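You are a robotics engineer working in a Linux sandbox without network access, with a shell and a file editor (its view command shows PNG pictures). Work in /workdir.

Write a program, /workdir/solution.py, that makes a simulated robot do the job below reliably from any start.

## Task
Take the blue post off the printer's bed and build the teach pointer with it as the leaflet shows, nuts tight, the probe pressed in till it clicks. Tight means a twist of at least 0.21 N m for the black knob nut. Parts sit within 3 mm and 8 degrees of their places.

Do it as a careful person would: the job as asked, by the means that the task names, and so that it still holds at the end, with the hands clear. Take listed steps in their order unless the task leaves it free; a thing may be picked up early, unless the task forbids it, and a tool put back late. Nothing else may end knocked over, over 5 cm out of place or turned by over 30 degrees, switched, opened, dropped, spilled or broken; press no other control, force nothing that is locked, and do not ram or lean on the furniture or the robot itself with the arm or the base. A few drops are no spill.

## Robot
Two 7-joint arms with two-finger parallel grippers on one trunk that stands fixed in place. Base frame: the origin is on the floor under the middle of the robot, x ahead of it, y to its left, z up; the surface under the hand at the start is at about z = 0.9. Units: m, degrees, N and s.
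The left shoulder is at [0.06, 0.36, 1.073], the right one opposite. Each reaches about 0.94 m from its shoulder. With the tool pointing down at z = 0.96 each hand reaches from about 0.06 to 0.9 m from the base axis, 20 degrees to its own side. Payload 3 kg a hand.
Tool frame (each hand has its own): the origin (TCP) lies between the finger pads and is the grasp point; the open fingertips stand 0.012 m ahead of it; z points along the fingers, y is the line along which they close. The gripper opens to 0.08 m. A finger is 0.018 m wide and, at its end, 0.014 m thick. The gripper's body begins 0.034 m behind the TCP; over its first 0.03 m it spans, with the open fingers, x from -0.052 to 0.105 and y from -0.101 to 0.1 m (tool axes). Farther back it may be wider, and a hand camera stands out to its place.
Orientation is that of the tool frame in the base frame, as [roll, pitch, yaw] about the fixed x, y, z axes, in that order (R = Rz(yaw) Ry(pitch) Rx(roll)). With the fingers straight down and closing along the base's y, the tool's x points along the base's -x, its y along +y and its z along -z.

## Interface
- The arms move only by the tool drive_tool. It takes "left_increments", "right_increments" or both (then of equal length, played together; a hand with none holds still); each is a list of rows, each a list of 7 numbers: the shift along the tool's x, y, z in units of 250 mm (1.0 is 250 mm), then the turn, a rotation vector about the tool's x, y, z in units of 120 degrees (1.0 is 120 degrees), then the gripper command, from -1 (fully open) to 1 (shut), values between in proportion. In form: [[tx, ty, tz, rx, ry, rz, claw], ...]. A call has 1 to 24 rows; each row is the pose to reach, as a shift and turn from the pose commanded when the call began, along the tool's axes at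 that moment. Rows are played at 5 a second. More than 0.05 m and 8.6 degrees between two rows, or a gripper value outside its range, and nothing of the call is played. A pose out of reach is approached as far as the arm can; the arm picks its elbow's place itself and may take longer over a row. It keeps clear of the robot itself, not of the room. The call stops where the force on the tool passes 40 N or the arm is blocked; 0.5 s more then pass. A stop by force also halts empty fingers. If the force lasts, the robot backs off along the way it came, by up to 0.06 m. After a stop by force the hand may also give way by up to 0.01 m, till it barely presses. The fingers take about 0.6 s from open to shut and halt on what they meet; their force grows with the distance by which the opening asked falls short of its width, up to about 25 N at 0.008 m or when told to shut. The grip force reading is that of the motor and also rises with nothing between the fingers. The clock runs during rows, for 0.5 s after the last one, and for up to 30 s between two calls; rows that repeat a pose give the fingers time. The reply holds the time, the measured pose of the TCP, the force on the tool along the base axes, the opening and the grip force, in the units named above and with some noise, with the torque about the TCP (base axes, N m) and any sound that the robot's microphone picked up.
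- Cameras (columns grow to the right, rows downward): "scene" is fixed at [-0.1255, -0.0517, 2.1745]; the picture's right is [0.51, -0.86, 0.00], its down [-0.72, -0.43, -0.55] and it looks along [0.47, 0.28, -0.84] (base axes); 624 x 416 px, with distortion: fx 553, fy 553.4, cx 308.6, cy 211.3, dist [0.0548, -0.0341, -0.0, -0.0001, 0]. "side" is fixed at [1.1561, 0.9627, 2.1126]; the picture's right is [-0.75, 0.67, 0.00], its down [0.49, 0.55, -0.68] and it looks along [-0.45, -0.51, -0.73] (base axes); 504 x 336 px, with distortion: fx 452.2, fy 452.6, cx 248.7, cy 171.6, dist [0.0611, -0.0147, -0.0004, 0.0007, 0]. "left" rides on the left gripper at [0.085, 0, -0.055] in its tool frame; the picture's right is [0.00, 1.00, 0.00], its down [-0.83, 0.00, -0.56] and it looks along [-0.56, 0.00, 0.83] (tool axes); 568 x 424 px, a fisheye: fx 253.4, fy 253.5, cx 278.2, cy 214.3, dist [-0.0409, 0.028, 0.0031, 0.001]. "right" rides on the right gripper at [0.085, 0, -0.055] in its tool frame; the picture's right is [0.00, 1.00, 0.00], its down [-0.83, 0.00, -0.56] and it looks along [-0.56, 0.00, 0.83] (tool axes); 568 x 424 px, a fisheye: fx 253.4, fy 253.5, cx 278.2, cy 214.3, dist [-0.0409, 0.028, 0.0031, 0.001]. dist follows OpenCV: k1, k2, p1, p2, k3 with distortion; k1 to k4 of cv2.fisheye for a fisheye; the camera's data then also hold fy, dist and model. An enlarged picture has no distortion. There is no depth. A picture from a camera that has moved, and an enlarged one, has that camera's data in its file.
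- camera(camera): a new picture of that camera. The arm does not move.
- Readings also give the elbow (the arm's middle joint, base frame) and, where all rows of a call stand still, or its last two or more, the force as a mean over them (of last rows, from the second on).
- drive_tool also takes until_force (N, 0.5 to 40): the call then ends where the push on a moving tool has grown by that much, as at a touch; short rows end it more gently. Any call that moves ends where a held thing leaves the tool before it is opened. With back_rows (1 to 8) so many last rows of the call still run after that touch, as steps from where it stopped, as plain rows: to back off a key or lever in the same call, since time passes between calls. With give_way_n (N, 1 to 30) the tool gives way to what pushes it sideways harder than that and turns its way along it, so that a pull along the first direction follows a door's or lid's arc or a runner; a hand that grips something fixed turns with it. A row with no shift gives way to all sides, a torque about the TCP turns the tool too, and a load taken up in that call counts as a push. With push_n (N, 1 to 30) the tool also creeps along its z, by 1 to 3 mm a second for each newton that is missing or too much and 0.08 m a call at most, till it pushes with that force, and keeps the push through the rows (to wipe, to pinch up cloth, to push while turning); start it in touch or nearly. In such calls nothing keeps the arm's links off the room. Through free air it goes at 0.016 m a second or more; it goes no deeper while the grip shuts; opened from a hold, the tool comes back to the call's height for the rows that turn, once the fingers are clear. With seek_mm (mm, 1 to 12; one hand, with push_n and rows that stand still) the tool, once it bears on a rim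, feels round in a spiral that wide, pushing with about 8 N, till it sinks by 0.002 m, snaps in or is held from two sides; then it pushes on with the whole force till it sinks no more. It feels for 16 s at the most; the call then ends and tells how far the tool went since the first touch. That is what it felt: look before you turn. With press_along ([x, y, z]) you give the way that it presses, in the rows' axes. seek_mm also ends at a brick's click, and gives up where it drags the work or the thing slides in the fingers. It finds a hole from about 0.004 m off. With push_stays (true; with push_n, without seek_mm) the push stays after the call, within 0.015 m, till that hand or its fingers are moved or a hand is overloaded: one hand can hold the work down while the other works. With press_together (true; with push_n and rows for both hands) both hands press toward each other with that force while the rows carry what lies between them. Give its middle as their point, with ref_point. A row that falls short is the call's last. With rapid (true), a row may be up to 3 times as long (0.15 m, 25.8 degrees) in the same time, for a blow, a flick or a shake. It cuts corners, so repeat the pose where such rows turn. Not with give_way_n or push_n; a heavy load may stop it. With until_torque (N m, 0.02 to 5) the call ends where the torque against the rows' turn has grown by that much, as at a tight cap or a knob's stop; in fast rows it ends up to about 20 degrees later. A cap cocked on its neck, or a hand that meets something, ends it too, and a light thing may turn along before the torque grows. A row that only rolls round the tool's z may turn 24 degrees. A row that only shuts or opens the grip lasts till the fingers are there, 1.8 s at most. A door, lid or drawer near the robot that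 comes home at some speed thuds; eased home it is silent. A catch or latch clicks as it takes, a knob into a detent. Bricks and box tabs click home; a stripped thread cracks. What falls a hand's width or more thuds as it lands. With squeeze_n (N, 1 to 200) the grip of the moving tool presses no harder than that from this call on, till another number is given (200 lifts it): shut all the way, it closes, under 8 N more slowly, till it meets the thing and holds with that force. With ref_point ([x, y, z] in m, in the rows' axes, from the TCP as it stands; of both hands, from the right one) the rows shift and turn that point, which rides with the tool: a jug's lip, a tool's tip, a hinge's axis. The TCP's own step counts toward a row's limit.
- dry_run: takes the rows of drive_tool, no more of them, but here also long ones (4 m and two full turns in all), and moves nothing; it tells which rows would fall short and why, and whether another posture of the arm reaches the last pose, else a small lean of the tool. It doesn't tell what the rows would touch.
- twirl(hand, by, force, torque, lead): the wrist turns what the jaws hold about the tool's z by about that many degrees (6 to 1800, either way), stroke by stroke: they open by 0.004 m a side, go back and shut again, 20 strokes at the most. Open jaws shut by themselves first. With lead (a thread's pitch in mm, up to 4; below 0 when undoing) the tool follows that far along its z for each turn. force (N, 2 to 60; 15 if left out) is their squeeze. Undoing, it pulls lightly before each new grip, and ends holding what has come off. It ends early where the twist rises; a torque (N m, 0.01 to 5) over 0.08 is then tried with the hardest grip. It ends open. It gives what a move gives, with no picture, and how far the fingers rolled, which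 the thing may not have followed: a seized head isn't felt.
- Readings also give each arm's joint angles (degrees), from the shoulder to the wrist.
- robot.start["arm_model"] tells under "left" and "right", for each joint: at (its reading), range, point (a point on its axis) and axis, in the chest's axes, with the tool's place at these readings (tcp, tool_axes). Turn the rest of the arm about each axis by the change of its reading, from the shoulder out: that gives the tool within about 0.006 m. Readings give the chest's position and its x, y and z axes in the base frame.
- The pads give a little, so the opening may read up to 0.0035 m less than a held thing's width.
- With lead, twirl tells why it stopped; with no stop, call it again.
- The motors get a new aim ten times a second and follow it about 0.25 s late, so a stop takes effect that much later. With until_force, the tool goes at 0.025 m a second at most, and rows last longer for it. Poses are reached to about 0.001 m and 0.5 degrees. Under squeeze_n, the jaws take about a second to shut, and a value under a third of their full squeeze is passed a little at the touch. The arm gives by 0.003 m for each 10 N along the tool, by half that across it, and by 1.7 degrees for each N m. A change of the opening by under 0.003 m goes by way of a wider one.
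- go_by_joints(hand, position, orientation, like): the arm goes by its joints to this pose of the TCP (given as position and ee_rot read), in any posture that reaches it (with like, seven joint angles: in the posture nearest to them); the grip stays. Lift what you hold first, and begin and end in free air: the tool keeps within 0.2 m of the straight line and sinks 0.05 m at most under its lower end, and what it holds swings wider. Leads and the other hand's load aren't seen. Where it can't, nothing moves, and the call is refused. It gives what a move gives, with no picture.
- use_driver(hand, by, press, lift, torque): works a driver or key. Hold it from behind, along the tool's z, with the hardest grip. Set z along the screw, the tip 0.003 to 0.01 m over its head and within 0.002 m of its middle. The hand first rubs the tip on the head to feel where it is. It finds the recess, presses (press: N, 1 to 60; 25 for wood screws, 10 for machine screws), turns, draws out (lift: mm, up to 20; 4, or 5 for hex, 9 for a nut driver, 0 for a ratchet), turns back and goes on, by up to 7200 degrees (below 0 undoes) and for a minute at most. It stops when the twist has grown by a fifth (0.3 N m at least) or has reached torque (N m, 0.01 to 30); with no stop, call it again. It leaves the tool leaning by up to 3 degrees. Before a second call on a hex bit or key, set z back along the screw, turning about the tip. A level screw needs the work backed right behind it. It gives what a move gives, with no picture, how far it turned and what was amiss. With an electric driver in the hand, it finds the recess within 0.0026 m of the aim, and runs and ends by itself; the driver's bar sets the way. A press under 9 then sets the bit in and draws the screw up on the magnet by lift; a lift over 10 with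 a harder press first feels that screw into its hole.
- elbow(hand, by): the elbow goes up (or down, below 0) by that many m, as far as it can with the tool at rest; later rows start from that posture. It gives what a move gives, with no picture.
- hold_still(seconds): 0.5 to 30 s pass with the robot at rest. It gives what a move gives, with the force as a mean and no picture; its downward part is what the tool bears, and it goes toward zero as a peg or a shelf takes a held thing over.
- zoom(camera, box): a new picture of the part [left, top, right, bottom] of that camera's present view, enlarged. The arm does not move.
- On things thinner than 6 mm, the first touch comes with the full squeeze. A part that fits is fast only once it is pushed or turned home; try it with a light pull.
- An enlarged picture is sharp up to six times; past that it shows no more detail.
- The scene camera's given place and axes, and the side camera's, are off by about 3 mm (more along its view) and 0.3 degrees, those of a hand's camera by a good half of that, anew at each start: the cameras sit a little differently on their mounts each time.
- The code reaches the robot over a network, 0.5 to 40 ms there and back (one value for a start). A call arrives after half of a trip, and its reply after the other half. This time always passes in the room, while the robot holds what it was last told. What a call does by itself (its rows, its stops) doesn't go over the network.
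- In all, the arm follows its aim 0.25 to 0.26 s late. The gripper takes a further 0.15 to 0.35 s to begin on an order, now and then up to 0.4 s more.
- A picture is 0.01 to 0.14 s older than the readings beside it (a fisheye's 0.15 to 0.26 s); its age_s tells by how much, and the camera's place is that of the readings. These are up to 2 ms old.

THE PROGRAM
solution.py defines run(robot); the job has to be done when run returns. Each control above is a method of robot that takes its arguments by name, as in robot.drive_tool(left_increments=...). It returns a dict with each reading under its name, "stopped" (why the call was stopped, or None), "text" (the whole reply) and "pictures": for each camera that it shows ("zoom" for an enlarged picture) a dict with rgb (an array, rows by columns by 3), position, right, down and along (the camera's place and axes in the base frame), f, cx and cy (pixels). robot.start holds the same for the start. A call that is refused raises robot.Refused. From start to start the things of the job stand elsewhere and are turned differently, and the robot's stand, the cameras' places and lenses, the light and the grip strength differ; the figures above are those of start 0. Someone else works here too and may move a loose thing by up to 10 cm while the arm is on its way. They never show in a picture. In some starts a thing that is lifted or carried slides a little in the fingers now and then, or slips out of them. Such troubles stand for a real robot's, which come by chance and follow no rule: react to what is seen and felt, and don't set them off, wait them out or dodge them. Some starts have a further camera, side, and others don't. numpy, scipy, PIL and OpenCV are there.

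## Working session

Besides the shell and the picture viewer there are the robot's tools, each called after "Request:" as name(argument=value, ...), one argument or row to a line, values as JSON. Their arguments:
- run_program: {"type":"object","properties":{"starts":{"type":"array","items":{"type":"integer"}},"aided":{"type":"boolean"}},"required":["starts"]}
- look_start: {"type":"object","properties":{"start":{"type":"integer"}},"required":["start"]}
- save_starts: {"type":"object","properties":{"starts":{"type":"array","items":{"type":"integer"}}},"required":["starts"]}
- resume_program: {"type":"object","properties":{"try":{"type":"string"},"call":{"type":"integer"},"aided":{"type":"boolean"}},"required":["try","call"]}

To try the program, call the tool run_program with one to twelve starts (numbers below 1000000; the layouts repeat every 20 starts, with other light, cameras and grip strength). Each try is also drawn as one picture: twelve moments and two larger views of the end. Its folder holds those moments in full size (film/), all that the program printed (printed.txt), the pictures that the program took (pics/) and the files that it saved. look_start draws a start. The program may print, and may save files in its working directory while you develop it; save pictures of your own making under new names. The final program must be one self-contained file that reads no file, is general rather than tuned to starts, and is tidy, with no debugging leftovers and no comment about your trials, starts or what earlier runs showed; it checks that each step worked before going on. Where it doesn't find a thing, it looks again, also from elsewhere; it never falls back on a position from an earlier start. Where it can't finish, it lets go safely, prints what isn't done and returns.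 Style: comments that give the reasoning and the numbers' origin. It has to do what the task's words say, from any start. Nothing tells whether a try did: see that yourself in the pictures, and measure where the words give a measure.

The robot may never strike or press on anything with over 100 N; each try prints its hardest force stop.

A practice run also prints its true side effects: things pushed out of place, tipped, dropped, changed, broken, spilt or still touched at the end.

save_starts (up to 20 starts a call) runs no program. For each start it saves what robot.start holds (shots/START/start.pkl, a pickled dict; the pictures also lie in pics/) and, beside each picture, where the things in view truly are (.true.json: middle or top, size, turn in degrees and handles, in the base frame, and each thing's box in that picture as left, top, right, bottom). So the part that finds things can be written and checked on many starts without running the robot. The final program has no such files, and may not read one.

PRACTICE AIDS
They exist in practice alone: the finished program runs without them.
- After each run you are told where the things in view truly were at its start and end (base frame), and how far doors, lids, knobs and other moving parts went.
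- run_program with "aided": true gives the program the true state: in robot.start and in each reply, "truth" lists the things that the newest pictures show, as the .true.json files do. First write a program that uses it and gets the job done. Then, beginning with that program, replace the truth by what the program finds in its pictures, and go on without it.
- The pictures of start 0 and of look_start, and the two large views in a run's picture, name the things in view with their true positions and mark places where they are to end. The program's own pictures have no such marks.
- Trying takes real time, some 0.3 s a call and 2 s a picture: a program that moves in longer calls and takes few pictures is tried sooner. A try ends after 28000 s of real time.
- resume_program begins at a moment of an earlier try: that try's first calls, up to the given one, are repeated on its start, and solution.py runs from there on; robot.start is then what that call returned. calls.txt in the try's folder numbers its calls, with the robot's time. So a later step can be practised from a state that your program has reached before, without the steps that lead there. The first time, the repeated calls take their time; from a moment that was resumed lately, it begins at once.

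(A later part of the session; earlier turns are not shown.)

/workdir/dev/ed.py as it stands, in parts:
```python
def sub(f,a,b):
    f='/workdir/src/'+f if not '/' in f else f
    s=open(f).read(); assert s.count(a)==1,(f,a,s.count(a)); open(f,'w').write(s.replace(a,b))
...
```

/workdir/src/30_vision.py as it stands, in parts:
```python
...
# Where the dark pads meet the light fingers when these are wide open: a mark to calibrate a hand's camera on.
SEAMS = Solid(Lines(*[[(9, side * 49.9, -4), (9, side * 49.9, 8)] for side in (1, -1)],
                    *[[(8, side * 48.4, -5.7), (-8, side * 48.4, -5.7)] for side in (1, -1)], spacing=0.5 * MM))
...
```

```bash
cd /workdir; cat src/80_job.py; cat dev/dbg.py dev/off.py dev/show.py dev/lg.sh dev/cmp.py dev/ed.py dev/mk.sh
```

```text
# ---------------------------------------------------------------- the job

TOUCH = 4.0                         # N: well over the force reading's noise of 0.5
PITCH = 1 * MM                      # of the M6 studs
TIGHT = 0.21                        # N m, from the task


def moved_with(change, stops):
    return [(change * tool, opening) for tool, opening in stops]


class Builder:
    def __init__(self, robot):
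        self.crew = Crew(robot)
        self.bench = self.crew.bench
        self.finder, self.planner = Finder(self.crew), Planner(self.bench, self.crew.arms)
        self.done = []

    def require_room(self, arm, part, stops):
        if np.isinf(Space(self.bench, arm, part).crowding(stops, ROOM_TO_GRIP / 3)):
            raise Trouble(f'there is no room for the hand at the {part.name}')

    def close_in(self, arm, tool):
        """From the hover pose to the grip pose, with open fingers. A touch at the very end is the floor's."""
        arm.move(tool.backed(APPROACH))
        if arm.feel(tool.backed(8 * MM), 1.5 * TOUCH) or arm.feel(tool, TOUCH, 2 * MM):
            if np.linalg.norm(arm.pose.p - tool.p) > 3 * MM:
                arm.move(tool.backed(APPROACH))
                raise Trouble('the fingers met something on the way in')
            arm.move(arm.pose.backed(MM))

    def let_go(self, arm):
        """Open the fingers and draw them back."""
        if arm.load:
            arm.load.pose, arm.load = arm.pose * arm.held, None
        here = arm.pose
        arm.set_opening(min(arm.width + FINGER_PLAY, WIDEST))
        arm.feel(here.backed(APPROACH), 3 * TOUCH, 5 * MM)

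    # ------------------------------------------------------------ taking and putting down

    def pick(self, part, way):
        arm, before = way.arm, part.pose
        self.crew.travel(way)
        self.finder.check_from_hover(part, arm)
        stops = moved_with(part.pose * before.inv(), way.stops)
        self.require_room(arm, part, stops)
        (tool, arm.width), (lifted, _) = stops[2:]
        part.doubtful = True
        self.close_in(arm, tool)
        arm.set_opening(0)
        # The pads give, so the opening reads up to 3.5 mm less than the part's width.
        if not -6 * MM < arm.opening - arm.width < 3 * MM:
            log('width', arm.opening, arm.width)
            self.let_go(arm)
            raise Trouble(f'the fingers did not close on the {part.name}')
        arm.load, arm.held, part.pose = part, arm.pose.inv() * part.pose, None
        if arm.feel(lifted, 3.5 * TOUCH):
            self.let_go(arm)
            raise Trouble(f'the {part.name} is caught')
        self.finder.check_in_hand(arm)
        if (arm.pose * arm.held).p[2] - before.p[2] < 4 * MM and part.solid is not YOKE:
            self.let_go(arm)
            raise Trouble(f'the {part.name} did not come up with the fingers')

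    def line_up(self, arm, way, held, place_of, also=np.zeros((0, 3))):
        """Look at the load and bring it over its place, till a look calls for no more than a small move.

        The way was planned for the load held like that. place_of(view, planned) gives its exact place.
        Gives the way's stops as they now are.
        """
        planned = way.stops[1][0] * held
        for _ in range(4):
            view = self.finder.check_in_hand(arm, also)
            place = place_of(view, planned)
            stops = [(tool * held * arm.held.inv(), opening) for tool, opening in moved_with(place * planned.inv(), way.stops)]
            self.require_room(arm, arm.load, stops)
            change = arm.aim.step_to(stops[0][0])
            arm.feel(stops[0][0], 2 * TOUCH)
            if np.linalg.norm(change[:3]) < 4 * MM and np.linalg.norm(change[3:]) < np.radians(4):
                return stops
        raise Trouble(f'the {arm.load.name} keeps moving in the fingers')

    def set_down(self, arm, way):
        part = arm.load
        tool = self.line_up(arm, way, arm.held, lambda view, planned: planned)[1][0]
        touched = arm.feel(tool.raised(-4 * MM), TOUCH, 2 * MM)
        part.doubtful = not touched or abs(arm.pose.p[2] - tool.p[2]) > 3 * MM
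        log('set down', touched, (arm.pose.p - tool.p) / MM)
        self.let_go(arm)
        part.pose = self.finder.settled(part, part.pose)

    def put(self, arm, goals):
        """Put the load at the first of the goals that it can be brought to as it is held."""
        part = arm.load
        space = Space(self.bench, arm)
        for goal in goals:
            way = self.planner.place_way(space, part, goal, arm.held, arm.width, (0,) if goal.is_seat else part.spins)
            if way:
                log('put', part.name, goal.is_seat, way)
                self.crew.travel(way)
                return self.insert(arm, way) if goal.is_seat else self.set_down(arm, way)
        raise Trouble(f'there is no place for the {part.name} as it is held')

    def free_hands(self):
        """Put down whatever is held: on a free spot if that works, else straight down from where it is."""
        for arm in self.crew.arms:
            for _ in range(3):
                if arm.load:
                    self.attempt(self.put, arm, self.planner.rest_goals(arm.load, 180))
            if arm.load:
                self.attempt(arm.feel, arm.aim.raised(TABLE - arm.aim.p[2]), TOUCH, 3 * MM)
                self.let_go(arm)

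    def move_on(self, part, goals):
        """Take the part and bring it to the first of the goals that some grip allows. Gives whether one did."""
        goals = iter(goals)
        for goal in goals:
            way = self.planner.choose_pick(part, goal)
            if way:
                log('pick', part.name, goal.is_seat, way)
                self.pick(part, way)
                self.put(way.arm, itertools.chain([goal], goals))
                return True
        return False

    # ------------------------------------------------------------ putting parts together

    def exact_seat(self, part, view, planned):
        """The seat as the picture shows it: over the part that guides it there, and turned like that where it matters."""
        bench, others = self.bench, [(part.solid, view.tool * view.arm.held)]
        if part.base:
            share, base = fit([view], part.base.solid, part.base.pose, spread(0.7, 0.7, 0, 0, 0, 1), 2 * MM, bench.things(part.base) + others)
            base = base if share > FAIR else part.base.pose
        else:
            share, base = fit([view], STAND, bench.stand, spread(2, 2, 0, 0, 0, 1), 3 * MM, bench.things()[3:] + others)
            base = bench.stand = base if share > FAIR else bench.stand
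        seat = min(bench.seats(part), key=lambda seat: np.linalg.norm(seat.p - planned.p))
        mouth = base([0, 0, part.base.solid.box[1, 2]]) if part.base else seat.p
        twist = wrap(base.yaw - planned.yaw, part.period) if part.period > 15 else 0
        log('seat', share, base)
        return upright([*mouth[:2], planned.p[2]], planned.yaw + twist)

    def insert(self, arm, way):
        part, held = arm.load, arm.held
        planned = way.stops[1][0] * held
        around = planned.p + lattice([-1, 1], [-1, 1], [-1, 0]) * 25 * MM + part.entry * UP * (part.solid is not YOKE)
        for _ in range(5):
            stops = self.line_up(arm, way, held, functools.partial(self.exact_seat, part), around)
            if part.solid is YOKE:
                # The post passes with room to spare; the fine part begins just over the studs.
                low = way._replace(stops=[(way.stops[1][0].raised((STUD_TOP - PILLAR_TOP) * MM + HOVER), arm.width), *way.stops[1:]])
                if not arm.feel(stops[1][0].raised(low.stops[0][0].p[2] - way.stops[1][0].p[2]), TOUCH):
                    stops = self.line_up(arm, low, held, functools.partial(self.exact_seat, part), around)
            (hover, _), (tool, _) = stops[:2]
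            if {NUT: self.start_nut, PROBE: self.press_probe}.get(part.solid, self.slide_on)(arm, stops):
                part.doubtful = True
                self.let_go(arm)
                return
            arm.feel(arm.aim.raised(tool.p[2] + way.stops[0][0].p[2] - way.stops[1][0].p[2] - arm.aim.p[2]), 4 * TOUCH)
        raise Trouble(f'the {part.name} does not go on')

    def slide_on(self, arm, stops):
        """Straight down. Gives whether the part got all the way."""
        tool = stops[1][0]
        arm.feel(tool.raised(0 if arm.load.solid is COLLAR else -3 * MM), TOUCH, 2 * MM)
        log('slide', arm.load.name, (arm.pose.p - tool.p) / MM, arm.force)
        return arm.pose.p[2] - tool.p[2] < 2.5 * MM

    def press_probe(self, arm, stops):
        """Into the cap's bore, then through its catch. Gives whether that clicked."""
        tool = stops[1][0]
        arm.feel(tool, TOUCH, 1.5 * MM)
        log('probe', (arm.pose.p - tool.p) / MM, arm.force)
        if arm.pose.p[2] - tool.p[2] > arm.load.entry - 2.5 * MM:
            return False
        # The catch gives at about 12 N, and the probe slides in the fingers at about 20 N.
        for _ in range(3):
            arm.feel(tool.raised(-6 * MM), 17 - abs(arm.force[2]) if abs(arm.force[2]) < 14 else 3, 0.8 * MM)
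            log('press', (arm.pose.p - tool.p) / MM, arm.force, arm.reply['text'][-60:])
            if 'snap' in arm.reply['text'] or 'click' in arm.reply['text']:
                arm.feel(arm.pose, 5 * TOUCH)
                return True
        return False

    # ------------------------------------------------------------ the nuts

    def screw(self, arm, centre, degrees, **options):
        """Turn clockwise about the stud, going down with its thread. Gives whether the twist stopped that."""
        poses = [turned_about(centre, -a, arm.aim).raised(-PITCH * a / 360) for a in spaced(0, degrees, 8)[1:]]
        return bool(arm.play(poses, **options))

    def start_nut(self, arm, stops):
        """Set the nut on the stud's tip and turn it on to the thread."""
        tool, entry = stops[1][0], arm.load.entry
        touched = arm.feel(tool.raised(entry - 5 * MM), TOUCH, 1.2 * MM)
        log('nut on', touched, (arm.pose.p - tool.p) / MM, arm.force)
        if not touched or arm.pose.p[2] - tool.p[2] > entry + 3 * MM:
            return False
        self.screw(arm, (tool * arm.held).p, angle_between(tool.R[:, 1], stops[2][0].R[:, 1]), until_torque=0.15)
        log('nut turned', (arm.pose.p - tool.p) / MM, arm.force, arm.reply['stopped'])
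        return True

    def tighten(self, nut):
        """Stroke by stroke, since the post keeps the hand from turning round; with a new look every few strokes."""
        seat = self.bench.seat_of(nut)
        way = self.planner.stroke_way(nut, seat)
        if not way:
            raise Trouble('there is no room to turn the nut')
        log('stroke', way)
        arm, stroke = way.arm, angle_between(way.stops[1][0].R[:, 1], way.stops[2][0].R[:, 1])
        arm.width = way.stops[0][1] - FINGER_PLAY
        firm = 0
        for _ in range(int(600 / stroke)):
            self.crew.travel(way)
            arm.settle()
            share, pose = self.finder.match(nut, [arm.zoom(nut.pose(NUT.corners))], [upright(nut.pose.p)], 4 * MM, spread(1.5, 1.5, 1.5), 1.5 * MM)
            log('nut', share, pose, (pose.p - seat.p) / MM)
            if share < FAIR or not -2.5 * MM < pose.p[2] - seat.p[2] < nut.entry + 2.5 * MM:
                nut.doubtful = True
                raise Trouble('the nut is not on its stud')
            nut.pose = pose
            tool = way.stops[1][0].shifted(pose.p - seat.p)
            self.close_in(arm, tool)
            for k in range(7):
                if k:
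                    arm.set_opening(arm.width + FINGER_PLAY)
                    arm.play(line(arm.aim, tool, 20 * MM, 18) + [tool], rapid=True)
                arm.set_opening(0)
                stopped = self.screw(arm, pose.p, stroke, **({} if firm else {'until_torque': 0.14}))
                log('stroke', k, stopped, arm.reading('torque'), arm.force, arm.opening, arm.reading('grasp_force'))
                firm += bool(stopped or firm)
                tool = tool.raised(0 if firm else -PITCH * stroke / 360)
                if firm > 4:
                    break
            nut.pose = nut.pose.raised(tool.p[2] - way.stops[1][0].p[2] + seat.p[2] - pose.p[2])
            self.let_go(arm)
            if firm > 4:
                return
        raise Trouble('the nut does not get tight')

    # ------------------------------------------------------------ the steps

    def attempt(self, step, *arguments):
        """Run a step. Gives whether it went without trouble; if not, the next try will go about it another way."""
        try:
            step(*arguments)
            return True
        except Trouble as trouble:
            print('Trouble:', trouble)
            if self.crew.working:
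                self.crew.working.arm.mishaps.append(self.crew.working.stops[0][0])
            return False

    def persist(self, step, *arguments, tries=8):
        for _ in range(tries):
            if self.attempt(step, *arguments):
                return
            self.free_hands()
        raise Trouble('giving up')

    def take_off_bed(self, post):
        if not post.pose or post.doubtful:
            if self.attempt(self.finder.find_post_on_bed, post) is False:
                self.finder.locate(post)
        if self.bench.bed.inv()(post.pose.p)[0] > -0.12 and not self.move_on(post, self.planner.rest_goals(post, post.pose.tilt)):
            raise Trouble('the blue post cannot be gripped on the bed')

    def make_room(self, part):
        if not any(self.move_on(other, self.planner.rest_goals(other, other.pose.tilt)) for other in self.planner.in_the_way(part)):
            part.doubtful = True
            raise Trouble(f'the {part.name} cannot be gripped where it is')

    def build_in(self, part):
        for _ in range(6):
            if not part.pose or part.doubtful:
                self.finder.locate(part)
            if self.bench.seat_of(part):
                return self.tighten(part) if part.solid is NUT else None
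            if not self.move_on(part, self.planner.goals(part)):
                self.make_room(part)
        raise Trouble(f'the {part.name} does not get to its place')

    def build(self):
        bench, finder = self.bench, self.finder
        post = bench.parts[1]
        finder.find_bench()
        for arm in self.crew.arms:
            self.persist(finder.calibrate, arm, tries=3)
        views = finder.survey()
        share, bench.tray = fit(views, TRAY, bench.tray, FLAT, 6 * MM)
        log('tray', share, bench.tray)
        finder.take_stock(views, post)
        for part in bench.parts:
            if part.doubtful and part is not post:
                self.attempt(finder.locate, part)
        self.persist(self.take_off_bed, post)
        for part in bench.parts:
            self.persist(self.build_in, part)
            self.done.append(part)


def run(robot):
    builder = Builder(robot)
    builder.attempt(builder.build)
    builder.free_hands()
    builder.attempt(builder.crew.park)
    undone = [part.name for part in builder.bench.parts if part not in builder.done]
    print('Not built in: ' + ', '.join(undone) if undone else 'The teach pointer is built.')


# ---- development aids
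import pickle, time
np.set_printoptions(precision=2, suppress=True, linewidth=220)
DBG = dict(n=0, robot=None, clock=0, calls=0, b=None, t0=time.time(), truth=[])
LOG = open('log.txt', 'w')
_print = print
def fmt(x):
    b = DBG['b']
    if isinstance(x, Pose):
        o = b.stand.p if b and b.stand and x is not b.stand and np.linalg.norm(x.p) > .3 else 0
        return '(%.1f %.1f %.1f y%.1f t%.1f)' % (*((x.p - o) * 1000), x.yaw, x.tilt)
    if isinstance(x, Way):
        t = x.stops[:2][-1][0]
        return '%s c%.1f (%.0f %.0f %.0f) yaw%.0f lean%.0f q%s' % (x.arm.side[0], x.cost, *((t.p - b.stand.p) * 1000), wrap(heading(t.R[:, 1]) - 90), -np.degrees(np.arctan2(t.R[2, 0], -t.R[2, 2])), np.degrees(x.posture).round().astype(int).tolist())
    if isinstance(x, (float, np.floating)): return '%.3f' % x
    return str(x).replace('\n', '|')
def log(*a):
    LOG.write('[%d c%d v%d t%.0f] ' % (time.time() - DBG['t0'], DBG['calls'], DBG['n'], DBG['clock']) + ' '.join(map(fmt, a)) + '\n'); LOG.flush()
def print(*a):
    log('PRINT', *a); _print(*a)
_vinit = View.__init__
def vinit(self, picture, arm):
    _vinit(self, picture, arm); DBG['n'] += 1; b = DBG['b']
    P = lambda p: p and (p.p, p.R)
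    pickle.dump(dict(picture=picture, tool=P(self.tool), opening=self.opening, mount=P(arm.mount), side=arm.side, poses=[], truth=DBG['truth'],
                     bench=[P(x) for x in (b.tray, b.stand, b.leaflet, b.bed)], parts=[P(p.pose) for p in b.parts], held=P(arm.held) if arm.load else None,
                     load=b.parts.index(arm.load) if arm.load else None), open('v%03d.pkl' % DBG['n'], 'wb'))
View.__init__ = vinit
class Spy:
    def __init__(s, robot): s.robot, s.start, s.Refused = robot, robot.start, robot.Refused
    def __getattr__(s, n):
        f = getattr(s.robot, n)
        def g(**k):
            r = f(**k); DBG['calls'] += 1; DBG['clock'] = r.get('clock', DBG['clock']); DBG['truth'] = r.get('truth', [])
            extra = [x for x in r['text'].split('\n') if 'heard' in x]
            if extra or (r['stopped'] and 'as was asked' not in r['stopped'] and 'amount asked' not in r['stopped']): log('  !', n, r['stopped'], extra)
            return r
        return g
_binit = Bench.__init__
def binit(self, arms): _binit(self, arms); DBG['b'] = self
Bench.__init__ = binit
_run = run
def run(robot):
    try: _run(Spy(robot))
    except Exception:
        import traceback; log(traceback.format_exc()); _print(traceback.format_exc()[-600:])
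    log('END')
import sys,pickle,glob,json,time
sys.path.insert(0,'/workdir/dev')
from PIL import Image
for f in sorted(glob.glob('/workdir/src/*.py')): exec(compile(open(f).read(),f,'exec'))
np.set_printoptions(precision=2,suppress=True,linewidth=200)
class FakeRobot:
    def __init__(s,n): s.start=pickle.load(open(f'/workdir/shots/{n}/start.pkl','rb'))
def truths(n):
    T={}
    for f in glob.glob(f'/workdir/shots/{n}/pics/*.true.json'):
        for t in json.load(open(f))['things']:
            l=T.setdefault(t['name'],[])
            if not any(np.allclose(t['centre'],u['centre']) for u in l): l.append(t)
    return T
from PIL import ImageDraw
class FA: pass
def loadv(f):
    d=pickle.load(open(f,'rb')); a=FA(); a.pose=Pose(*d['tool']); a.opening=d['opening']; a.mount=Pose(*d['mount']); a.side=d['side']
    v=View(d['picture'],a); v.poses=[Pose(*p) for p in d['poses']]; return v
def grid(v,O,U,V,ur,vr,px=1000,step=.02,gamma=1,proj=None):
    us=np.arange(ur[0],ur[1],1/px); vs=np.arange(vr[1],vr[0],-1/px)
    P=np.array(O)+us[None,:,None]*np.array(U)+vs[:,None,None]*np.array(V)
    uv=(proj or v.project)(P).astype(np.float32)
    im=cv2.remap(v.rgb if hasattr(v,'rgb') else v,uv[...,0],uv[...,1],cv2.INTER_CUBIC); im=(255*(im/255.)**gamma).astype(np.uint8)
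    I=Image.fromarray(im); d=ImageDraw.Draw(I)
    for u in np.arange(np.ceil(ur[0]/step)*step,ur[1],step):
        c=(u-ur[0])*px; d.text((c+2,2),f'{u*1000:.0f}',fill=(255,255,0))
        for r in range(0,len(vs),4): d.point((c,r),fill=(255,0,255))
    for w in np.arange(np.ceil(vr[0]/step)*step,vr[1],step):
        c=(vr[1]-w)*px; d.text((2,c+2),f'{w*1000:.0f}',fill=(255,255,0))
        for r in range(0,len(us),4): d.point((r,c),fill=(255,0,255))
    return np.array(I)
def save(ims,f='/tmp/m.png',cols=None):
    cols=cols or len(ims); h=max(i.shape[0] for i in ims); w=max(i.shape[1] for i in ims); rows=-(-len(ims)//cols)
    M=np.zeros((h*rows,w*cols,3),np.uint8)
    for k,i in enumerate(ims): M[k//cols*h:k//cols*h+i.shape[0],k%cols*w:k%cols*w+i.shape[1]]=i
    Image.fromarray(M).save(f)
def boxes(v,bs,O=Pose(),gamma=.5,scale=1):
    im=(255*(v.rgb/255.)**gamma).astype(np.uint8); im=cv2.resize(im,None,fx=scale,fy=scale,interpolation=cv2.INTER_CUBIC)
    cols=[(255,0,255),(0,255,255),(0,255,0),(255,255,0),(255,0,0),(0,90,255)]
    for k,(lo,hi) in enumerate(bs):
        b=np.array([lo,hi])*MM
        for ax in range(3):
            for i in (0,1):
                for j in (0,1):
                    P=np.zeros((60,3)); P[:,ax]=np.linspace(b[0,ax],b[1,ax],60); P[:,(ax+1)%3]=b[i,(ax+1)%3]; P[:,(ax+2)%3]=b[j,(ax+2)%3]
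                    ok=(v.tool*v.arm.mount).inv()(O(P))[:,2]>.02
                    for u in (v.project(O(P))[ok]+.5)*scale-.5:
                        if np.abs(u).max()<5000: cv2.circle(im,(int(u[0]*16),int(u[1]*16)),10,cols[k%6],-1,cv2.LINE_AA,4)
    return im
log=lambda *a:None
def setarm(arm,q,opening):
    _,_,p,R=arm.chain.forward(q[None]); t=Pose(p[0],R[0]); arm.reply=dict(arm.reply)
    arm.reply[arm.side+'_position']=t.p; arm.reply[arm.side+'_ee_rot']=Rotation.from_matrix(t.R).as_euler('xyz',degrees=True)
    arm.reply[arm.side+'_joint angles']=np.degrees(q); arm.reply[arm.side+'_gripper_width']=opening; arm.aim=t
def state(run,k):
    n=int(run.split('start')[1])%20; f=f'/workdir/runs/{run}/v{k:03d}.pkl'
    d=pickle.load(open(f,'rb')); C=Crew(FakeRobot(n)); B=C.bench
    B.tray,B.stand,B.leaflet,B.bed=[p and Pose(*p) for p in d['bench']]
    for p,x in zip(B.parts,d['parts']): p.pose=x and Pose(*x)
    v=loadv(f); v.d=d; v.held=d['held'] and Pose(*d['held']); v.load=None if d['load'] is None else B.parts[d['load']]
    return v,C,B
def ov(v,things,gamma=.8,scale=1,others=()):
    im=(255*(v.rgb/255.)**gamma).astype(np.uint8); im=cv2.resize(im,None,fx=scale,fy=scale,interpolation=cv2.INTER_CUBIC)
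    cols=[(255,0,255),(0,255,0),(0,255,255),(255,255,0),(255,0,0),(0,90,255)]
    for k,(s,p) in enumerate(things):
        for u in (v.outline(s,p,others)[1]+.5)*scale-.5: cv2.circle(im,(int(u[0]*16),int(u[1]*16)),14,cols[k%6],-1,cv2.LINE_AA,4)
    return im
def small(im,h=400): return cv2.resize(im,None,fx=h/im.shape[0],fy=h/im.shape[0],interpolation=cv2.INTER_AREA)
exec(open('/workdir/dev/off.py').read())
run=sys.argv[1]; ims=[]
for k in sys.argv[2:]:
    v,C,B=state(run,int(k.rstrip('o')))
    th=([(v.load.solid,v.tool*v.held)] if v.load else [])+[(p.solid,p.pose) for p in B.parts if p.pose]
    im=small(ov(v,th if k.endswith('o') else []),420).copy(); cv2.putText(im,k,(4,16),0,.6,(255,255,0),2); ims.append(im)
save(ims,cols=min(3,len(ims)))
#!/bin/sh
# condensed log: lg.sh run from to
sed -E 's/^\[[0-9]+ (c[0-9]+) (v[0-9]+) t[0-9]+\]/\1\2/; s/ q\[.*\]//; s/  +/ /g; s/\[ /[/g; s/(\.[0-9]{2})[0-9]/\1/g; s/the commanded pose is now the measured one//; s/np\.float64//g' /workdir/runs/$1/log.txt | grep -v " stroke [0-9] None" | sed -n "${2:-1},${3:-999}p" | cut -c1-170
exec(open('/workdir/dev/off.py').read())
import re
NAMES={'pin adapter':'pin adapter','blue post':'blue printed part','yoke':'clamp yoke','knob nut':'black knob nut','collar':'grip collar','cap':'nose cap','probe':'steel probe','guard':'tip guard'}
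SOL={'pin adapter':ADAPTER,'blue post':POST,'yoke':YOKE,'knob nut':NUT,'collar':COLLAR,'cap':CAP,'probe':PROBE,'guard':GUARD}
def rows(run):
    for l in open(f'/workdir/runs/{run}/log.txt'):
        m=re.match(r'\[\d+ c\d+ v(\d+) t\d+\] (in hand|hover|measured) ([a-z ]+) ([\d.]+) \((\S+) (\S+) (\S+) y(\S+) t(\S+)\)',l)
        if not m: continue
        k=int(m[1]); d=pickle.load(open(f'/workdir/runs/{run}/v{k:03d}.pkl','rb')); p=np.array([float(x) for x in m.groups()[4:7]])*MM+d['bench'][1][0]
        ts=[t for t in d['truth'] if t['name']==NAMES[m[3]]]
        if not ts: continue
        c=p+SOL[m[3]].middle*[0,0,1]; t=min(ts,key=lambda t:np.linalg.norm(c-t['centre'])); e=(c-t['centre'])*1000
        T=Pose(*d['tool']); fwd=unit(((p-T(d['mount'][0]))*[1,1,0])); side=np.cross(UP,fwd)
        yield k,m[2],m[3],d['side'][0],float(m[4]),e@fwd,e@side,e[2],float(m[9]),t['tilt']
if __name__=='__main__':
    for r in rows(sys.argv[1]):
        if len(sys.argv)<3 or re.search(sys.argv[2],r[1]+' '+r[2]): print('v%d %s %s %s %.2f far%.1f side%.1f up%.1f tilt%.1f/%s'%r)
def sub(f,a,b):
    f='/workdir/src/'+f if not '/' in f else f
    s=open(f).read(); assert s.count(a)==1,(f,a,s.count(a)); open(f,'w').write(s.replace(a,b))
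def between(f,a,b,new):
    f='/workdir/src/'+f if not '/' in f else f
    s=open(f).read(); assert s.count(a)==1,(f,a,s.count(a)); i=s.index(a); j=s.index(b,i+1) if b else len(s); open(f,'w').write(s[:i]+new+s[j:])
#!/bin/bash
cd /workdir; cat src/*.py dev/dbg.py $@ > solution.py; (cd /tmp; python3 -c "exec(open('/workdir/solution.py').read())"); python3 -m pyflakes solution.py 2>/dev/null
```

```bash
cd /workdir; cat > /tmp/e.py <<'E'
exec(open('/workdir/dev/ed.py').read())
sub('20_parts.py','''[[(9, side * 49.9, -4), (9, side * 49.9, 8)]''','''[[(9, side * 50.05, -4), (9, side * 50.05, 8)]''') if 0 else None
E
grep -n "SEAMS = " src/*.py; sh dev/lg.sh 030_start1 | head -150
```

```text
src/30_vision.py:28:SEAMS = Solid(Lines(*[[(9, side * 49.9, -4), (9, side * 49.9, 8)] for side in (1, -1)],
c6v1 bench [0.6 0.76 0.85 0.7 ] (-13.1 0.4 -4.0 y0.1 t0.0) (347.9 -21.3 904.0 y-0.1 t0.0) (-19.2 326.2 -4.0 y0.3 t0.0) (348.3 9.0 -4.0 y-0.5 t0.0)
c13v4 calibrated left 0.57 (349.9 -20.3 904.0 y0.2 t0.0) (89.6 0.3 -58.4 y90.0 t34.4)
c24v7 calibrated right 0.61 (350.0 -19.9 904.0 y0.1 t0.0) (85.6 0.7 -55.5 y89.9 t34.3)
c41v15 tray 0.41 (-14.9 -1.5 -4.0 y0.1 t0.0)
c41v15 stock yoke 0.57 (35.1 160.4 10.3 y-0.5 t1.3)
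c41v15 stock pin adapter 0.57 (-49.6 189.1 -0.6 y17.6 t4.8)
c41v15 stock cap 0.62 (-55.4 110.4 0.0 y0.0 t0.0)
c41v15 stock guard 0.62 (-72.9 -141.1 0.0 y-0.0 t0.0)
c41v15 stock collar 0.53 (54.0 -123.2 0.0 y0.0 t0.0)
c41v15 stock probe 0.45 (30.7 -204.6 0.0 y0.1 t0.0)
c41v15 stock knob nut 0.70 (68.6 -324.7 -4.0 y-0.0 t0.0)
c41v15 stock knob nut 0.37 (-95.9 -232.1 0.0 y-0.0 t0.0)
c50v17 measured pin adapter 0.60 (-50.2 189.9 -0.4 y19.5 t0.8)
c58v19 measured knob nut 0.67 (-96.0 -231.9 -0.3 y-0.0 t0.3)
c65v21 measured collar 0.58 (54.2 -123.8 -0.6 y0.0 t0.3)
c71v23 measured probe 0.75 (30.5 -204.4 -0.6 y0.1 t1.1)
c74v24 bed 0.76 (349.6 6.5 -4.0 y-0.2 t0.0) 0.68 (366.4 27.4 84.8 y-0.2 t0.0)
c77v25 bed 0.71 (349.7 6.4 -4.0 y0.1 t0.0) 0.70 (366.5 27.4 84.7 y0.1 t0.0)
c77v25 pick blue post False r c6.2 (362 26 161) yaw13 lean57
c85v26 hover blue post 0.61 (370.3 29.1 84.9 y101.4 t0.7) [3.59 1.7 0.13]
c92v27 in hand blue post 0.69 (369.0 28.7 97.9 y101.3 t0.4) [-0.79 3. -1.27 -1.04 0.14 -0.03]
c92v27 put blue post False r c3.1 (-14 -159 78) yaw135 lean56
c101v28 in hand blue post 0.58 (-15.7 -157.1 23.8 y-135.1 t0.3) [-0.23 -2.6 -0.43 -0.06 0.21 0.12]
c103v28 set down True [-0.48 -0.28 -1.03]
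c105v28 pick pin adapter True r c1.0 (-50 190 16) yaw139 lean0
c112v29 hover pin adapter 0.72 (-50.1 189.7 0.0 y20.1 t0.0) [0.22 -0.17 0. ]
c119v30 in hand pin adapter 0.74 (-50.2 189.6 13.9 y20.0 t0.5) [0.17 0.32 0.08 0.46 -0.02 -0.12]
c119v30 put pin adapter True r c0.7 (0 0 42) yaw120 lean-0
c124v31 in hand pin adapter 0.78 (-0.4 1.6 40.7 y0.2 t0.6) [-0.13 0.12 0.08 -0.37 -0.22 0.15]
c124v31 seat 0.68 (349.8 -19.9 904.0 y0.4 t0.0)
c126v31 slide pin adapter [0.07 0.43 0.05] [0. 0.6 0.1]
c134v33 measured pin adapter 0.59 (0.0 0.7 25.2 y0.3 t0.6)
c134v33 pick blue post True l c0.3 (-15 -159 118) yaw-15 lean0
c142v34 hover blue post 0.78 (-14.2 -159.7 0.0 y-129.0 t0.0) [0.63 -0.79 0. ]
c149v35 in hand blue post 0.76 (-14.3 -159.7 13.9 y-129.0 t0.1) [-0.04 0. 0.29 -0.09 -0.01 0.01]
c149v35 put blue post True l c0.1 (0 -0 155) yaw0 lean-0
c154v36 in hand blue post 0.80 (0.1 0.6 55.3 y-119.7 t0.1) [-0.06 0.07 -0.21 -0.09 -0.04 0. ]
c154v36 seat 0.81 (0.4 0.6 25.2 y0.3 t0.6)
c156v36 slide blue post [0.1 -0.29 -0.23] [1.2 0.2 -0.2]
c166v38 measured blue post 0.73 (0.3 0.1 37.5 y-118.4 t0.0)
c166v38 pick yoke True r c3.3 (36 227 16) yaw-91 lean9
c176v39 hover yoke 0.98 (35.4 158.3 9.2 y0.1 t0.2) [0.05 -2.13 -1.09]
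c183v40 in hand yoke 0.96 (36.0 157.2 24.4 y0.4 t0.2) [0.12 -0.27 0.34 0.03 0.01 0.23]
c183v40 put yoke True r c1.6 (1 -67 74) yaw90 lean8
c189v41 in hand yoke 0.94 (0.9 0.9 184.1 y-179.6 t0.3) [-0.05 -0.94 -0.56 0.19 0.01 -0.01]
c189v41 seat 0.67 (349.9 -19.7 904.0 y0.2 t0.0)
c193v42 in hand yoke 0.88 (0.1 0.1 94.9 y-179.6 t0.2) [0.08 0.76 0.06 0.26 -0.05 0.01]
c193v42 seat 0.77 (349.7 -20.0 904.0 y0.2 t0.0)
c195v42 slide yoke [0.61 0.09 16.01] [0.2 -0.8 0.3]
c199v43 in hand yoke 0.95 (-1.5 0.6 184.7 y-179.6 t0.1) [-0.04 0.28 0.17 -0.05 0.07 -0.02]
c199v43 seat 0.66 (350.1 -20.1 904.0 y0.0 t0.0)
c203v44 in hand yoke 0.88 (0.1 2.5 86.9 y-179.9 t6.5) [0.22 -2.32 -6.81 6.41 -0.07 0.25]
c203v44 seat 0.74 (349.8 -19.6 904.0 y0.1 t0.0)
c206v45 in hand yoke 0.83 (-0.6 -0.9 89.5 y-179.9 t5.9) [0.07 1.21 -5.05 5.66 -0.77 -0.11]
c206v45 seat 0.79 (349.6 -19.9 904.0 y0.2 t0.0)
c209v46 in hand yoke 0.32 (0.5 1.8 92.0 y-179.6 t1.4) [-0.06 -2.23 -2.53 1.07 -0.22 0.27]
c209v46 PRINT Trouble: the yoke is not to be made out in the fingers
c209v46 put yoke False r c5.0 (20 -280 15) yaw90 lean16
c215v47 in hand yoke 0.70 (17.9 -231.4 30.6 y179.8 t11.3) [0.1 20.05 -1.82 6.37 -0.65 -0.03]
c215v47 PRINT Trouble: there is no room for the hand at the yoke
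c215v47 PRINT Trouble: there is no place for the yoke as it is held
c215v47 PRINT Trouble: there is no place for the yoke as it is held
c225v49 measured yoke 0.73 (19.5 -209.7 3.2 y-179.0 t3.8)
c225v49 pick yoke True l c3.3 (21 -276 14) yaw91 lean8
c236v50 hover yoke 0.96 (19.3 -208.5 2.8 y-179.3 t3.4) [-0.2 1.22 -0.33]
c243v51 in hand yoke 0.97 (19.2 -211.0 66.0 y-179.3 t3.2) [-0.28 -0.09 0.63 0.09 -0.07 -0.05]
c243v51 put yoke True l c1.2 (-0 65 74) yaw-90 lean12
c248v52 in hand yoke 0.91 (0.9 -0.9 183.5 y-0.0 t0.4) [-0.04 -0.78 -0.51 0.23 -0. -0.04]
c248v52 seat 0.59 (350.2 -19.6 904.0 y0.1 t0.0)
c252v53 in hand yoke 0.91 (-0.5 0.9 93.6 y-0.1 t0.6) [-0.03 0.77 0.01 0.29 0. -0.04]
c252v53 seat 0.69 (350.0 -20.0 904.0 y-0.1 t0.0)
c254v53 slide yoke [-0.01 -0.5 16.05] [0.3 0.5 1.1]
c258v54 in hand yoke 0.96 (-0.1 0.4 185.6 y0.0 t0.3) [0.07 0.46 0.04 0.14 0.01 0.09]
c258v54 seat 0.59 (349.9 -19.5 904.0 y0.0 t0.0)
c262v55 in hand yoke 0.94 (-0.1 -1.0 94.1 y-0.0 t0.6) [-0.01 0.13 -0.16 0.25 0.01 -0.05]
c262v55 seat 0.68 (349.9 -20.2 904.0 y-0.1 t0.0)
c264v55 slide yoke [0.2 -0.5 -0.14] [0.2 0.3 0.7]
c273v57 measured yoke 0.63 (-0.2 0.1 67.3 y0.5 t0.5)
c273v57 pick knob nut True r c3.2 (72 -326 19) yaw150 lean20
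c281v58 hover knob nut 0.76 (67.9 -324.7 -4.0 y-0.0 t0.0) [-0.77 -0.34 0. ]
c288v59 in hand knob nut 0.61 (68.5 -324.9 10.3 y0.0 t0.0) [0.05 0.29 -0.07 0.09 -0.08 0. ]
c288v59 put knob nut True r c2.6 (2 -61 102) yaw135 lean20
c293v60 in hand knob nut 0.57 (0.2 -56.9 91.0 y-15.2 t1.7) [-0.54 0.33 -3.09 -1. -1.62 0.01]
c293v60 seat 0.74 (349.9 -19.4 904.0 y0.3 t0.0)
c295v60 nut on True [-0.76 0.3 5.79] [-0.7 0.1 0.6]
c296v60 nut turned [-6.86 1.1 5.59] [2.2 -1.1 -4.4] None
c305v62 measured knob nut 0.82 (0.3 -58.5 83.3 y-115.4 t0.2)
c305v62 stroke l c1.8 (4 -61 98) yaw-30 lean-33
c312v63 nut 0.83 (0.1 -58.6 84.8 y0.0 t0.0) [-0.19 0.05 6.8 ]
c317v63 stroke 0 False [-0.01, -0.05, -0.03] [1.3 -1. 0.7] 0.02 22.70
c321v63 stroke 1 False [0.0, 0.02, 0.04] [1.5 1.4 -0.1] 0.02 23.10
c325v63 stroke 2 False [0.05, 0.05, 0.03] [3.1 -0.5 0.2] 0.02 23.30
c329v63 stroke 3 False [-0.02, -0.01, -0.03] [2.3 -1.4 1.3] 0.02 23.10
c333v63 stroke 4 False [-0.05, -0.04, 0.0] [0.9 -0.7 1.7] 0.02 23.10
c337v63 stroke 5 False [-0.06, -0.05, -0.04] [3.9 0.3 2. ] 0.02 23.00
c341v63 stroke 6 False [-0.05, -0.1, 0.03] [2.8 -1. 2.5] 0.02 23.50
c347v64 nut 0.87 (0.3 -58.6 82.9 y0.0 t0.0) [-0.04 0.03 4.87]
c352v64 stroke 0 False [0.01, 0.01, -0.02] [3.9 -1.2 -0.1] 0.02 23.10
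c356v64 stroke 1 False [-0.02, -0.04, -0.04] [-0.1 -0.2 0.3] 0.02 22.60
c360v64 stroke 2 False [-0.02, 0.02, -0.03] [1.2 -1.3 0.4] 0.02 22.70
c364v64 stroke 3 False [-0.01, 0.02, 0.03] [0.6 0.9 3.4] 0.02 22.40
c368v64 stroke 4 False [-0.04, -0.02, -0.04] [1.5 -1. -0.1] 0.02 22.90
c372v64 stroke 5 False [-0.03, 0.01, -0.01] [3.1 -4.1 1. ] 0.02 23.00
c376v64 stroke 6 False [0.13, 0.12, 0.01] [3.3 -2.5 -0.9] 0.02 22.80
c382v65 nut 0.85 (0.3 -58.6 80.9 y0.0 t0.0) [-0. 0.08 2.93]
c387v65 stroke 0 False [0.04, 0.06, 0.02] [3.1 -1.6 3.3] 0.02 23.10
c391v65 stroke 1 False [-0.03, 0.02, 0.0] [4.2 1.5 -0.2] 0.02 22.90
c395v65 stroke 2 False [0.08, 0.04, -0.02] [4.2 -3.4 -0.4] 0.02 22.70
c399v65 stroke 3 False [0.05, 0.01, -0.04] [2.8 -5.1 0.4] 0.02 23.60
c403v65 stroke 4 False [0.06, 0.01, -0.07] [2.1 -3.4 -1.1] 0.02 23.30
c407v65 stroke 5 False [0.03, 0.03, -0.09] [3.9 -1.7 0.7] 0.02 23.20
c411v65 stroke 6 True [-0.03, -0.13, -0.17] [-2.2 1.9 0.6] 0.02 23.40
c417v66 nut 0.73 (-0.8 -59.0 82.2 y0.0 t0.0) [-1.14 -0.33 4.23]
c422v66 stroke 0 False [-0.08, -0.08, 0.18] [1.5 -1. 0.3] 0.02 23.60
c426v66 stroke 1 False [0.01, 0.02, 0.18] [1.8 -3. 0.1] 0.02 22.70
c430v66 stroke 2 False [0.09, 0.09, 0.17] [0.4 -4.4 0. ] 0.02 23.80
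c434v66 stroke 3 False [-0.01, -0.03, 0.19] [0.6 -3.2 -0.9] 0.02 22.60
c436v66 pick knob nut False l c3.7 (-96 -232 24) yaw-135 lean-0
c440v67 hover knob nut 0.71 (-95.5 -232.0 0.0 y-0.0 t0.0) [0.43 0.38 0. ]
c447v68 in hand knob nut 0.71 (-95.4 -231.8 14.7 y-0.0 t0.4) [-0.24 0.18 0.15 0.26 -0.24 0. ]
c447v68 put knob nut False l c1.4 (-24 165 24) yaw-135 lean1
c453v69 in hand knob nut 0.70 (-24.9 165.1 25.5 y-0.1 t0.1) [-0.06 -0.09 -0.11 -0.01 0.02 -0. ]
c455v69 set down True [0.33 -0.95 -0.47]
c457v69 pick knob nut True l c3.5 (-22 167 23) yaw-135 lean20
c462v70 hover knob nut 0.71 (-23.6 165.1 0.0 y-0.1 t0.0) [0.69 0.99 0. ]
c469v71 in hand knob nut 0.32 (-24.1 165.0 14.5 y-0.1 t0.4) [-0.09 0.21 0.01 0.24 -0.26 -0. ]
c469v71 PRINT Trouble: the knob nut is not to be made out in the fingers
c469v71 put knob nut False l c0.9 (-65 -216 23) yaw-45 lean20
c475v72 in hand knob nut 0.65 (-62.4 -218.8 23.2 y89.8 t0.4) [-0.66 -0.47 -3.3 0.21 -0.28 -0. ]
c477v72 set down True [0.27 -0.69 -0.27]
c479v72 pick knob nut True l c3.1 (-64 -216 23) yaw-45 lean20
c484v73 hover knob nut 0.79 (-62.5 -218.5 0.0 y89.8 t0.0) [-0.68 0.45 0. ]
c491v74 in hand knob nut 0.66 (-62.7 -218.4 13.5 y89.8 t0.2) [0.05 0.07 0.06 0.2 -0.14 -0. ]
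c491v74 put knob nut True l c2.1 (-4 61 102) yaw-30 lean20
c496v75 in hand knob nut 0.58 (-0.5 59.1 94.0 y105.4 t0.2) [0.05 -0.02 -0.02 -0.03 -0.03 -0. ]
c496v75 seat 0.83 (351.0 -21.3 904.0 y-0.0 t0.0)
c498v75 nut on True [-0.37 0.11 6.16] [-0.6 -0.3 0. ]
c499v75 nut turned [6.73 1.51 5.96] [1.9 0.4 0.7] None
c508v77 measured knob nut 0.84 (0.1 58.5 83.0 y5.6 t0.6)
c508v77 stroke r c1.9 (-3 60 98) yaw150 lean-45
c516v78 nut 0.84 (0.1 58.3 85.9 y0.0 t0.0) [0.09 -0.35 7.93]
c521v78 stroke 0 False [0.08, 0.03, 0.01] [-2.2 0.8 0.1] 0.02 23.30
c525v78 stroke 1 False [0.03, -0.04, 0.02] [-2.1 1.9 0.8] 0.02 23.10
c529v78 stroke 2 False [0.03, 0.02, -0.04] [-3. 3.1 0. ] 0.02 23.20
c533v78 stroke 3 False [0.01, -0.02, -0.02] [-3. -1.3 3.9] 0.02 23.30
c537v78 stroke 4 False [-0.04, -0.04, 0.03] [-2. 1.1 0.6] 0.02 22.80
c541v78 stroke 5 False [0.06, 0.01, 0.0] [-1.8 -2.7 -0.1] 0.02 22.60
c545v78 stroke 6 False [-0.05, -0.09, -0.02] [-3. 0.1 2.9] 0.02 23.40
c551v79 nut 0.76 (-0.2 58.9 79.6 y0.0 t0.0) [-0.2 0.29 1.64]
c556v79 stroke 0 False [-0.01, -0.02, -0.04] [-2.8 -1.9 -0.3] 0.02 22.90
```

```bash
cd /workdir; sh dev/lg.sh 030_start1 151 260 | grep -v "stroke [0-9] False \[-\?0.0[0-9]*, -\?0.0[0-9]*, -\?0.0[0-9]*\]"
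```

```text
c564v79 stroke 2 False [0.1, -0.06, 0.01] [-4.6 -4.3 -0.2] 0.02 22.40
c586v80 nut 0.79 (-1.4 60.2 82.2 y0.0 t0.0) [-1.41 1.54 4.18]
c603v80 stroke 3 False [0.16, 0.15, -0.05] [-1.1 -1.5 -0.1] 0.02 22.50
c607v80 stroke 4 False [0.08, 0.19, 0.01] [-3. 0.1 -0.2] 0.02 22.60
c615v80 stroke 6 True [0.03, -0.05, -0.15] [0.4 0.1 0.8] 0.02 23.50
c621v81 nut 0.81 (-2.8 61.3 80.5 y0.0 t0.0) [-2.81 2.61 2.52]
c634v81 stroke 2 False [-0.02, 0.06, 0.17] [1.8 1.8 2.3] 0.02 22.80
c638v81 stroke 3 False [0.0, -0.03, 0.16] [3.7 2.6 2.6] 0.02 23.20
c640v81 pick collar True l c1.6 (53 -123 50) yaw135 lean10
c654v82 hover collar 0.55 (52.8 -122.5 0.0 y0.0 t0.0) [-0.29 -0.13 0. ]
c661v83 in hand collar 0.77 (52.3 -122.1 18.1 y0.0 t0.1) [-0.16 0.16 -0.27 0.02 -0.13 0. ]
c661v83 put collar True l c1.3 (1 -0 154) yaw135 lean10
c667v84 in hand collar 0.74 (-0.4 -1.0 179.9 y0.0 t0.6) [0.2 -0.18 -5.92 -0.34 -0.32 0. ]
c667v84 seat 0.34 (-0.9 1.4 37.5 y-118.4 t0.0)
c670v85 in hand collar 0.75 (-1.5 1.8 184.8 y-0.0 t0.1) [-0.07 0.07 -0.12 -0.11 -0.01 0. ]
c670v85 seat 0.34 (-0.9 1.4 37.5 y-118.4 t0.0)
c673v85 slide collar [-0.63 0.46 -0.2 ] [-0.2 0. 0.2]
c681v87 measured collar 0.33 (-1.0 3.0 84.5 y0.0 t0.4)
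c704v97 measured collar 0.18 (-62.0 -35.7 46.4 y-179.1 t36.1)
c710v99 measured collar 0.16 (-149.7 -173.8 35.9 y171.3 t107.2)
c723v101 measured collar 0.29 (143.3 -78.2 21.9 y-17.8 t72.5)
c750v111 measured collar 0.25 (-108.8 3.3 23.0 y-0.1 t105.3)
c757v113 measured collar 0.42 (-90.3 70.7 57.4 y-179.4 t126.5)
c757v113 pick collar True r c5.3 (-120 70 41) yaw-180 lean-58
c763v114 hover collar 0.37 (-83.9 62.7 57.0 y179.3 t125.4) [6.4 -7.94 -0.4 ]
c767v114 width 0.00 0.04
c769v114 PRINT Trouble: the fingers did not close on the collar
c777v116 measured collar 0.56 (-87.9 49.8 77.9 y0.2 t127.3)
c777v116 PRINT Trouble: the collar cannot be gripped where it is
c783v118 measured collar 0.27 (-46.8 36.3 79.3 y148.5 t144.1)
c808v128 measured collar 0.23 (-75.1 -8.3 41.0 y158.0 t127.8)
c815v130 measured collar 0.15 (-160.9 246.8 49.5 y-90.6 t150.3)
c824v132 measured collar 0.26 (-159.6 -158.2 17.5 y0.1 t97.9)
c849v142 measured collar 0.25 (-164.9 -229.9 23.5 y112.8 t156.5)
c857v144 measured collar 0.33 (-98.4 -14.6 28.9 y-1.6 t96.7)
c857v144 PRINT Trouble: the collar was not found
c883v154 measured collar 0.39 (-108.4 -5.0 55.7 y0.2 t125.4)
c883v154 PRINT Trouble: the collar cannot be gripped where it is
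c891v156 measured collar 0.21 (-92.3 -7.0 42.4 y-0.4 t107.1)
c917v166 measured collar 0.34 (-109.5 -41.2 22.6 y0.2 t100.7)
c926v168 measured collar 0.38 (-109.2 6.6 56.1 y0.2 t124.5)
c926v168 PRINT Trouble: the collar cannot be gripped where it is
c932v170 measured collar 0.36 (-98.5 -0.7 64.0 y0.2 t127.6)
c932v170 PRINT Trouble: the collar cannot be gripped where it is
c938v172 measured collar 0.18 (-57.7 13.4 71.0 y-142.2 t160.6)
c963v182 measured collar 0.13 (-155.8 238.6 47.3 y-113.0 t125.4)
c971v184 measured collar 0.37 (-107.7 -1.0 56.0 y0.3 t125.4)
c971v184 PRINT Trouble: the collar cannot be gripped where it is
c978v186 measured collar 0.45 (-80.5 12.6 53.7 y0.2 t121.8)
c978v186 PRINT Trouble: the collar cannot be gripped where it is
c978v186 PRINT Trouble: giving up
c980v186 PRINT Not built in: collar, cap, probe, guard
c980v186 END
```

```bash
cd /workdir; export OMP_NUM_THREADS=1; ls runs/030_start1 | grep -v pkl; grep -E "c(77|166|273|436|640|681)v|c681 |c640 |c436 |c273 |c166 |c77 " runs/030_start1/log.txt | cut -c1-60; python3 dev/show.py 030_start1 84o 85o 86o 87o 80o 81o
```

```text
calls.txt
film
film.png
log.txt
pics
printed.txt
solution.py
[194 c77 v25 t134] bed 0.710 (349.7 6.4 -4.0 y0.1 t0.0) 0.70
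[198 c77 v25 t134] pick blue post False r c6.2 (362 26 161) 
[376 c166 v38 t283] measured blue post 0.730 (0.3 0.1 37.5 y
[376 c166 v38 t283] pick yoke True r c3.3 (36 227 16) yaw-91
[627 c273 v57 t452] measured yoke 0.633 (-0.2 0.1 67.3 y0.5 
[640 c273 v57 t452] pick knob nut True r c3.2 (72 -326 19) y
[1252 c436 v66 t767] pick knob nut False l c3.7 (-96 -232 24
[1936 c640 v81 t1149] pick collar True l c1.6 (53 -123 50) y
[2015 c681 v87 t1216] measured collar 0.333 (-1.0 3.0 84.5 y
```

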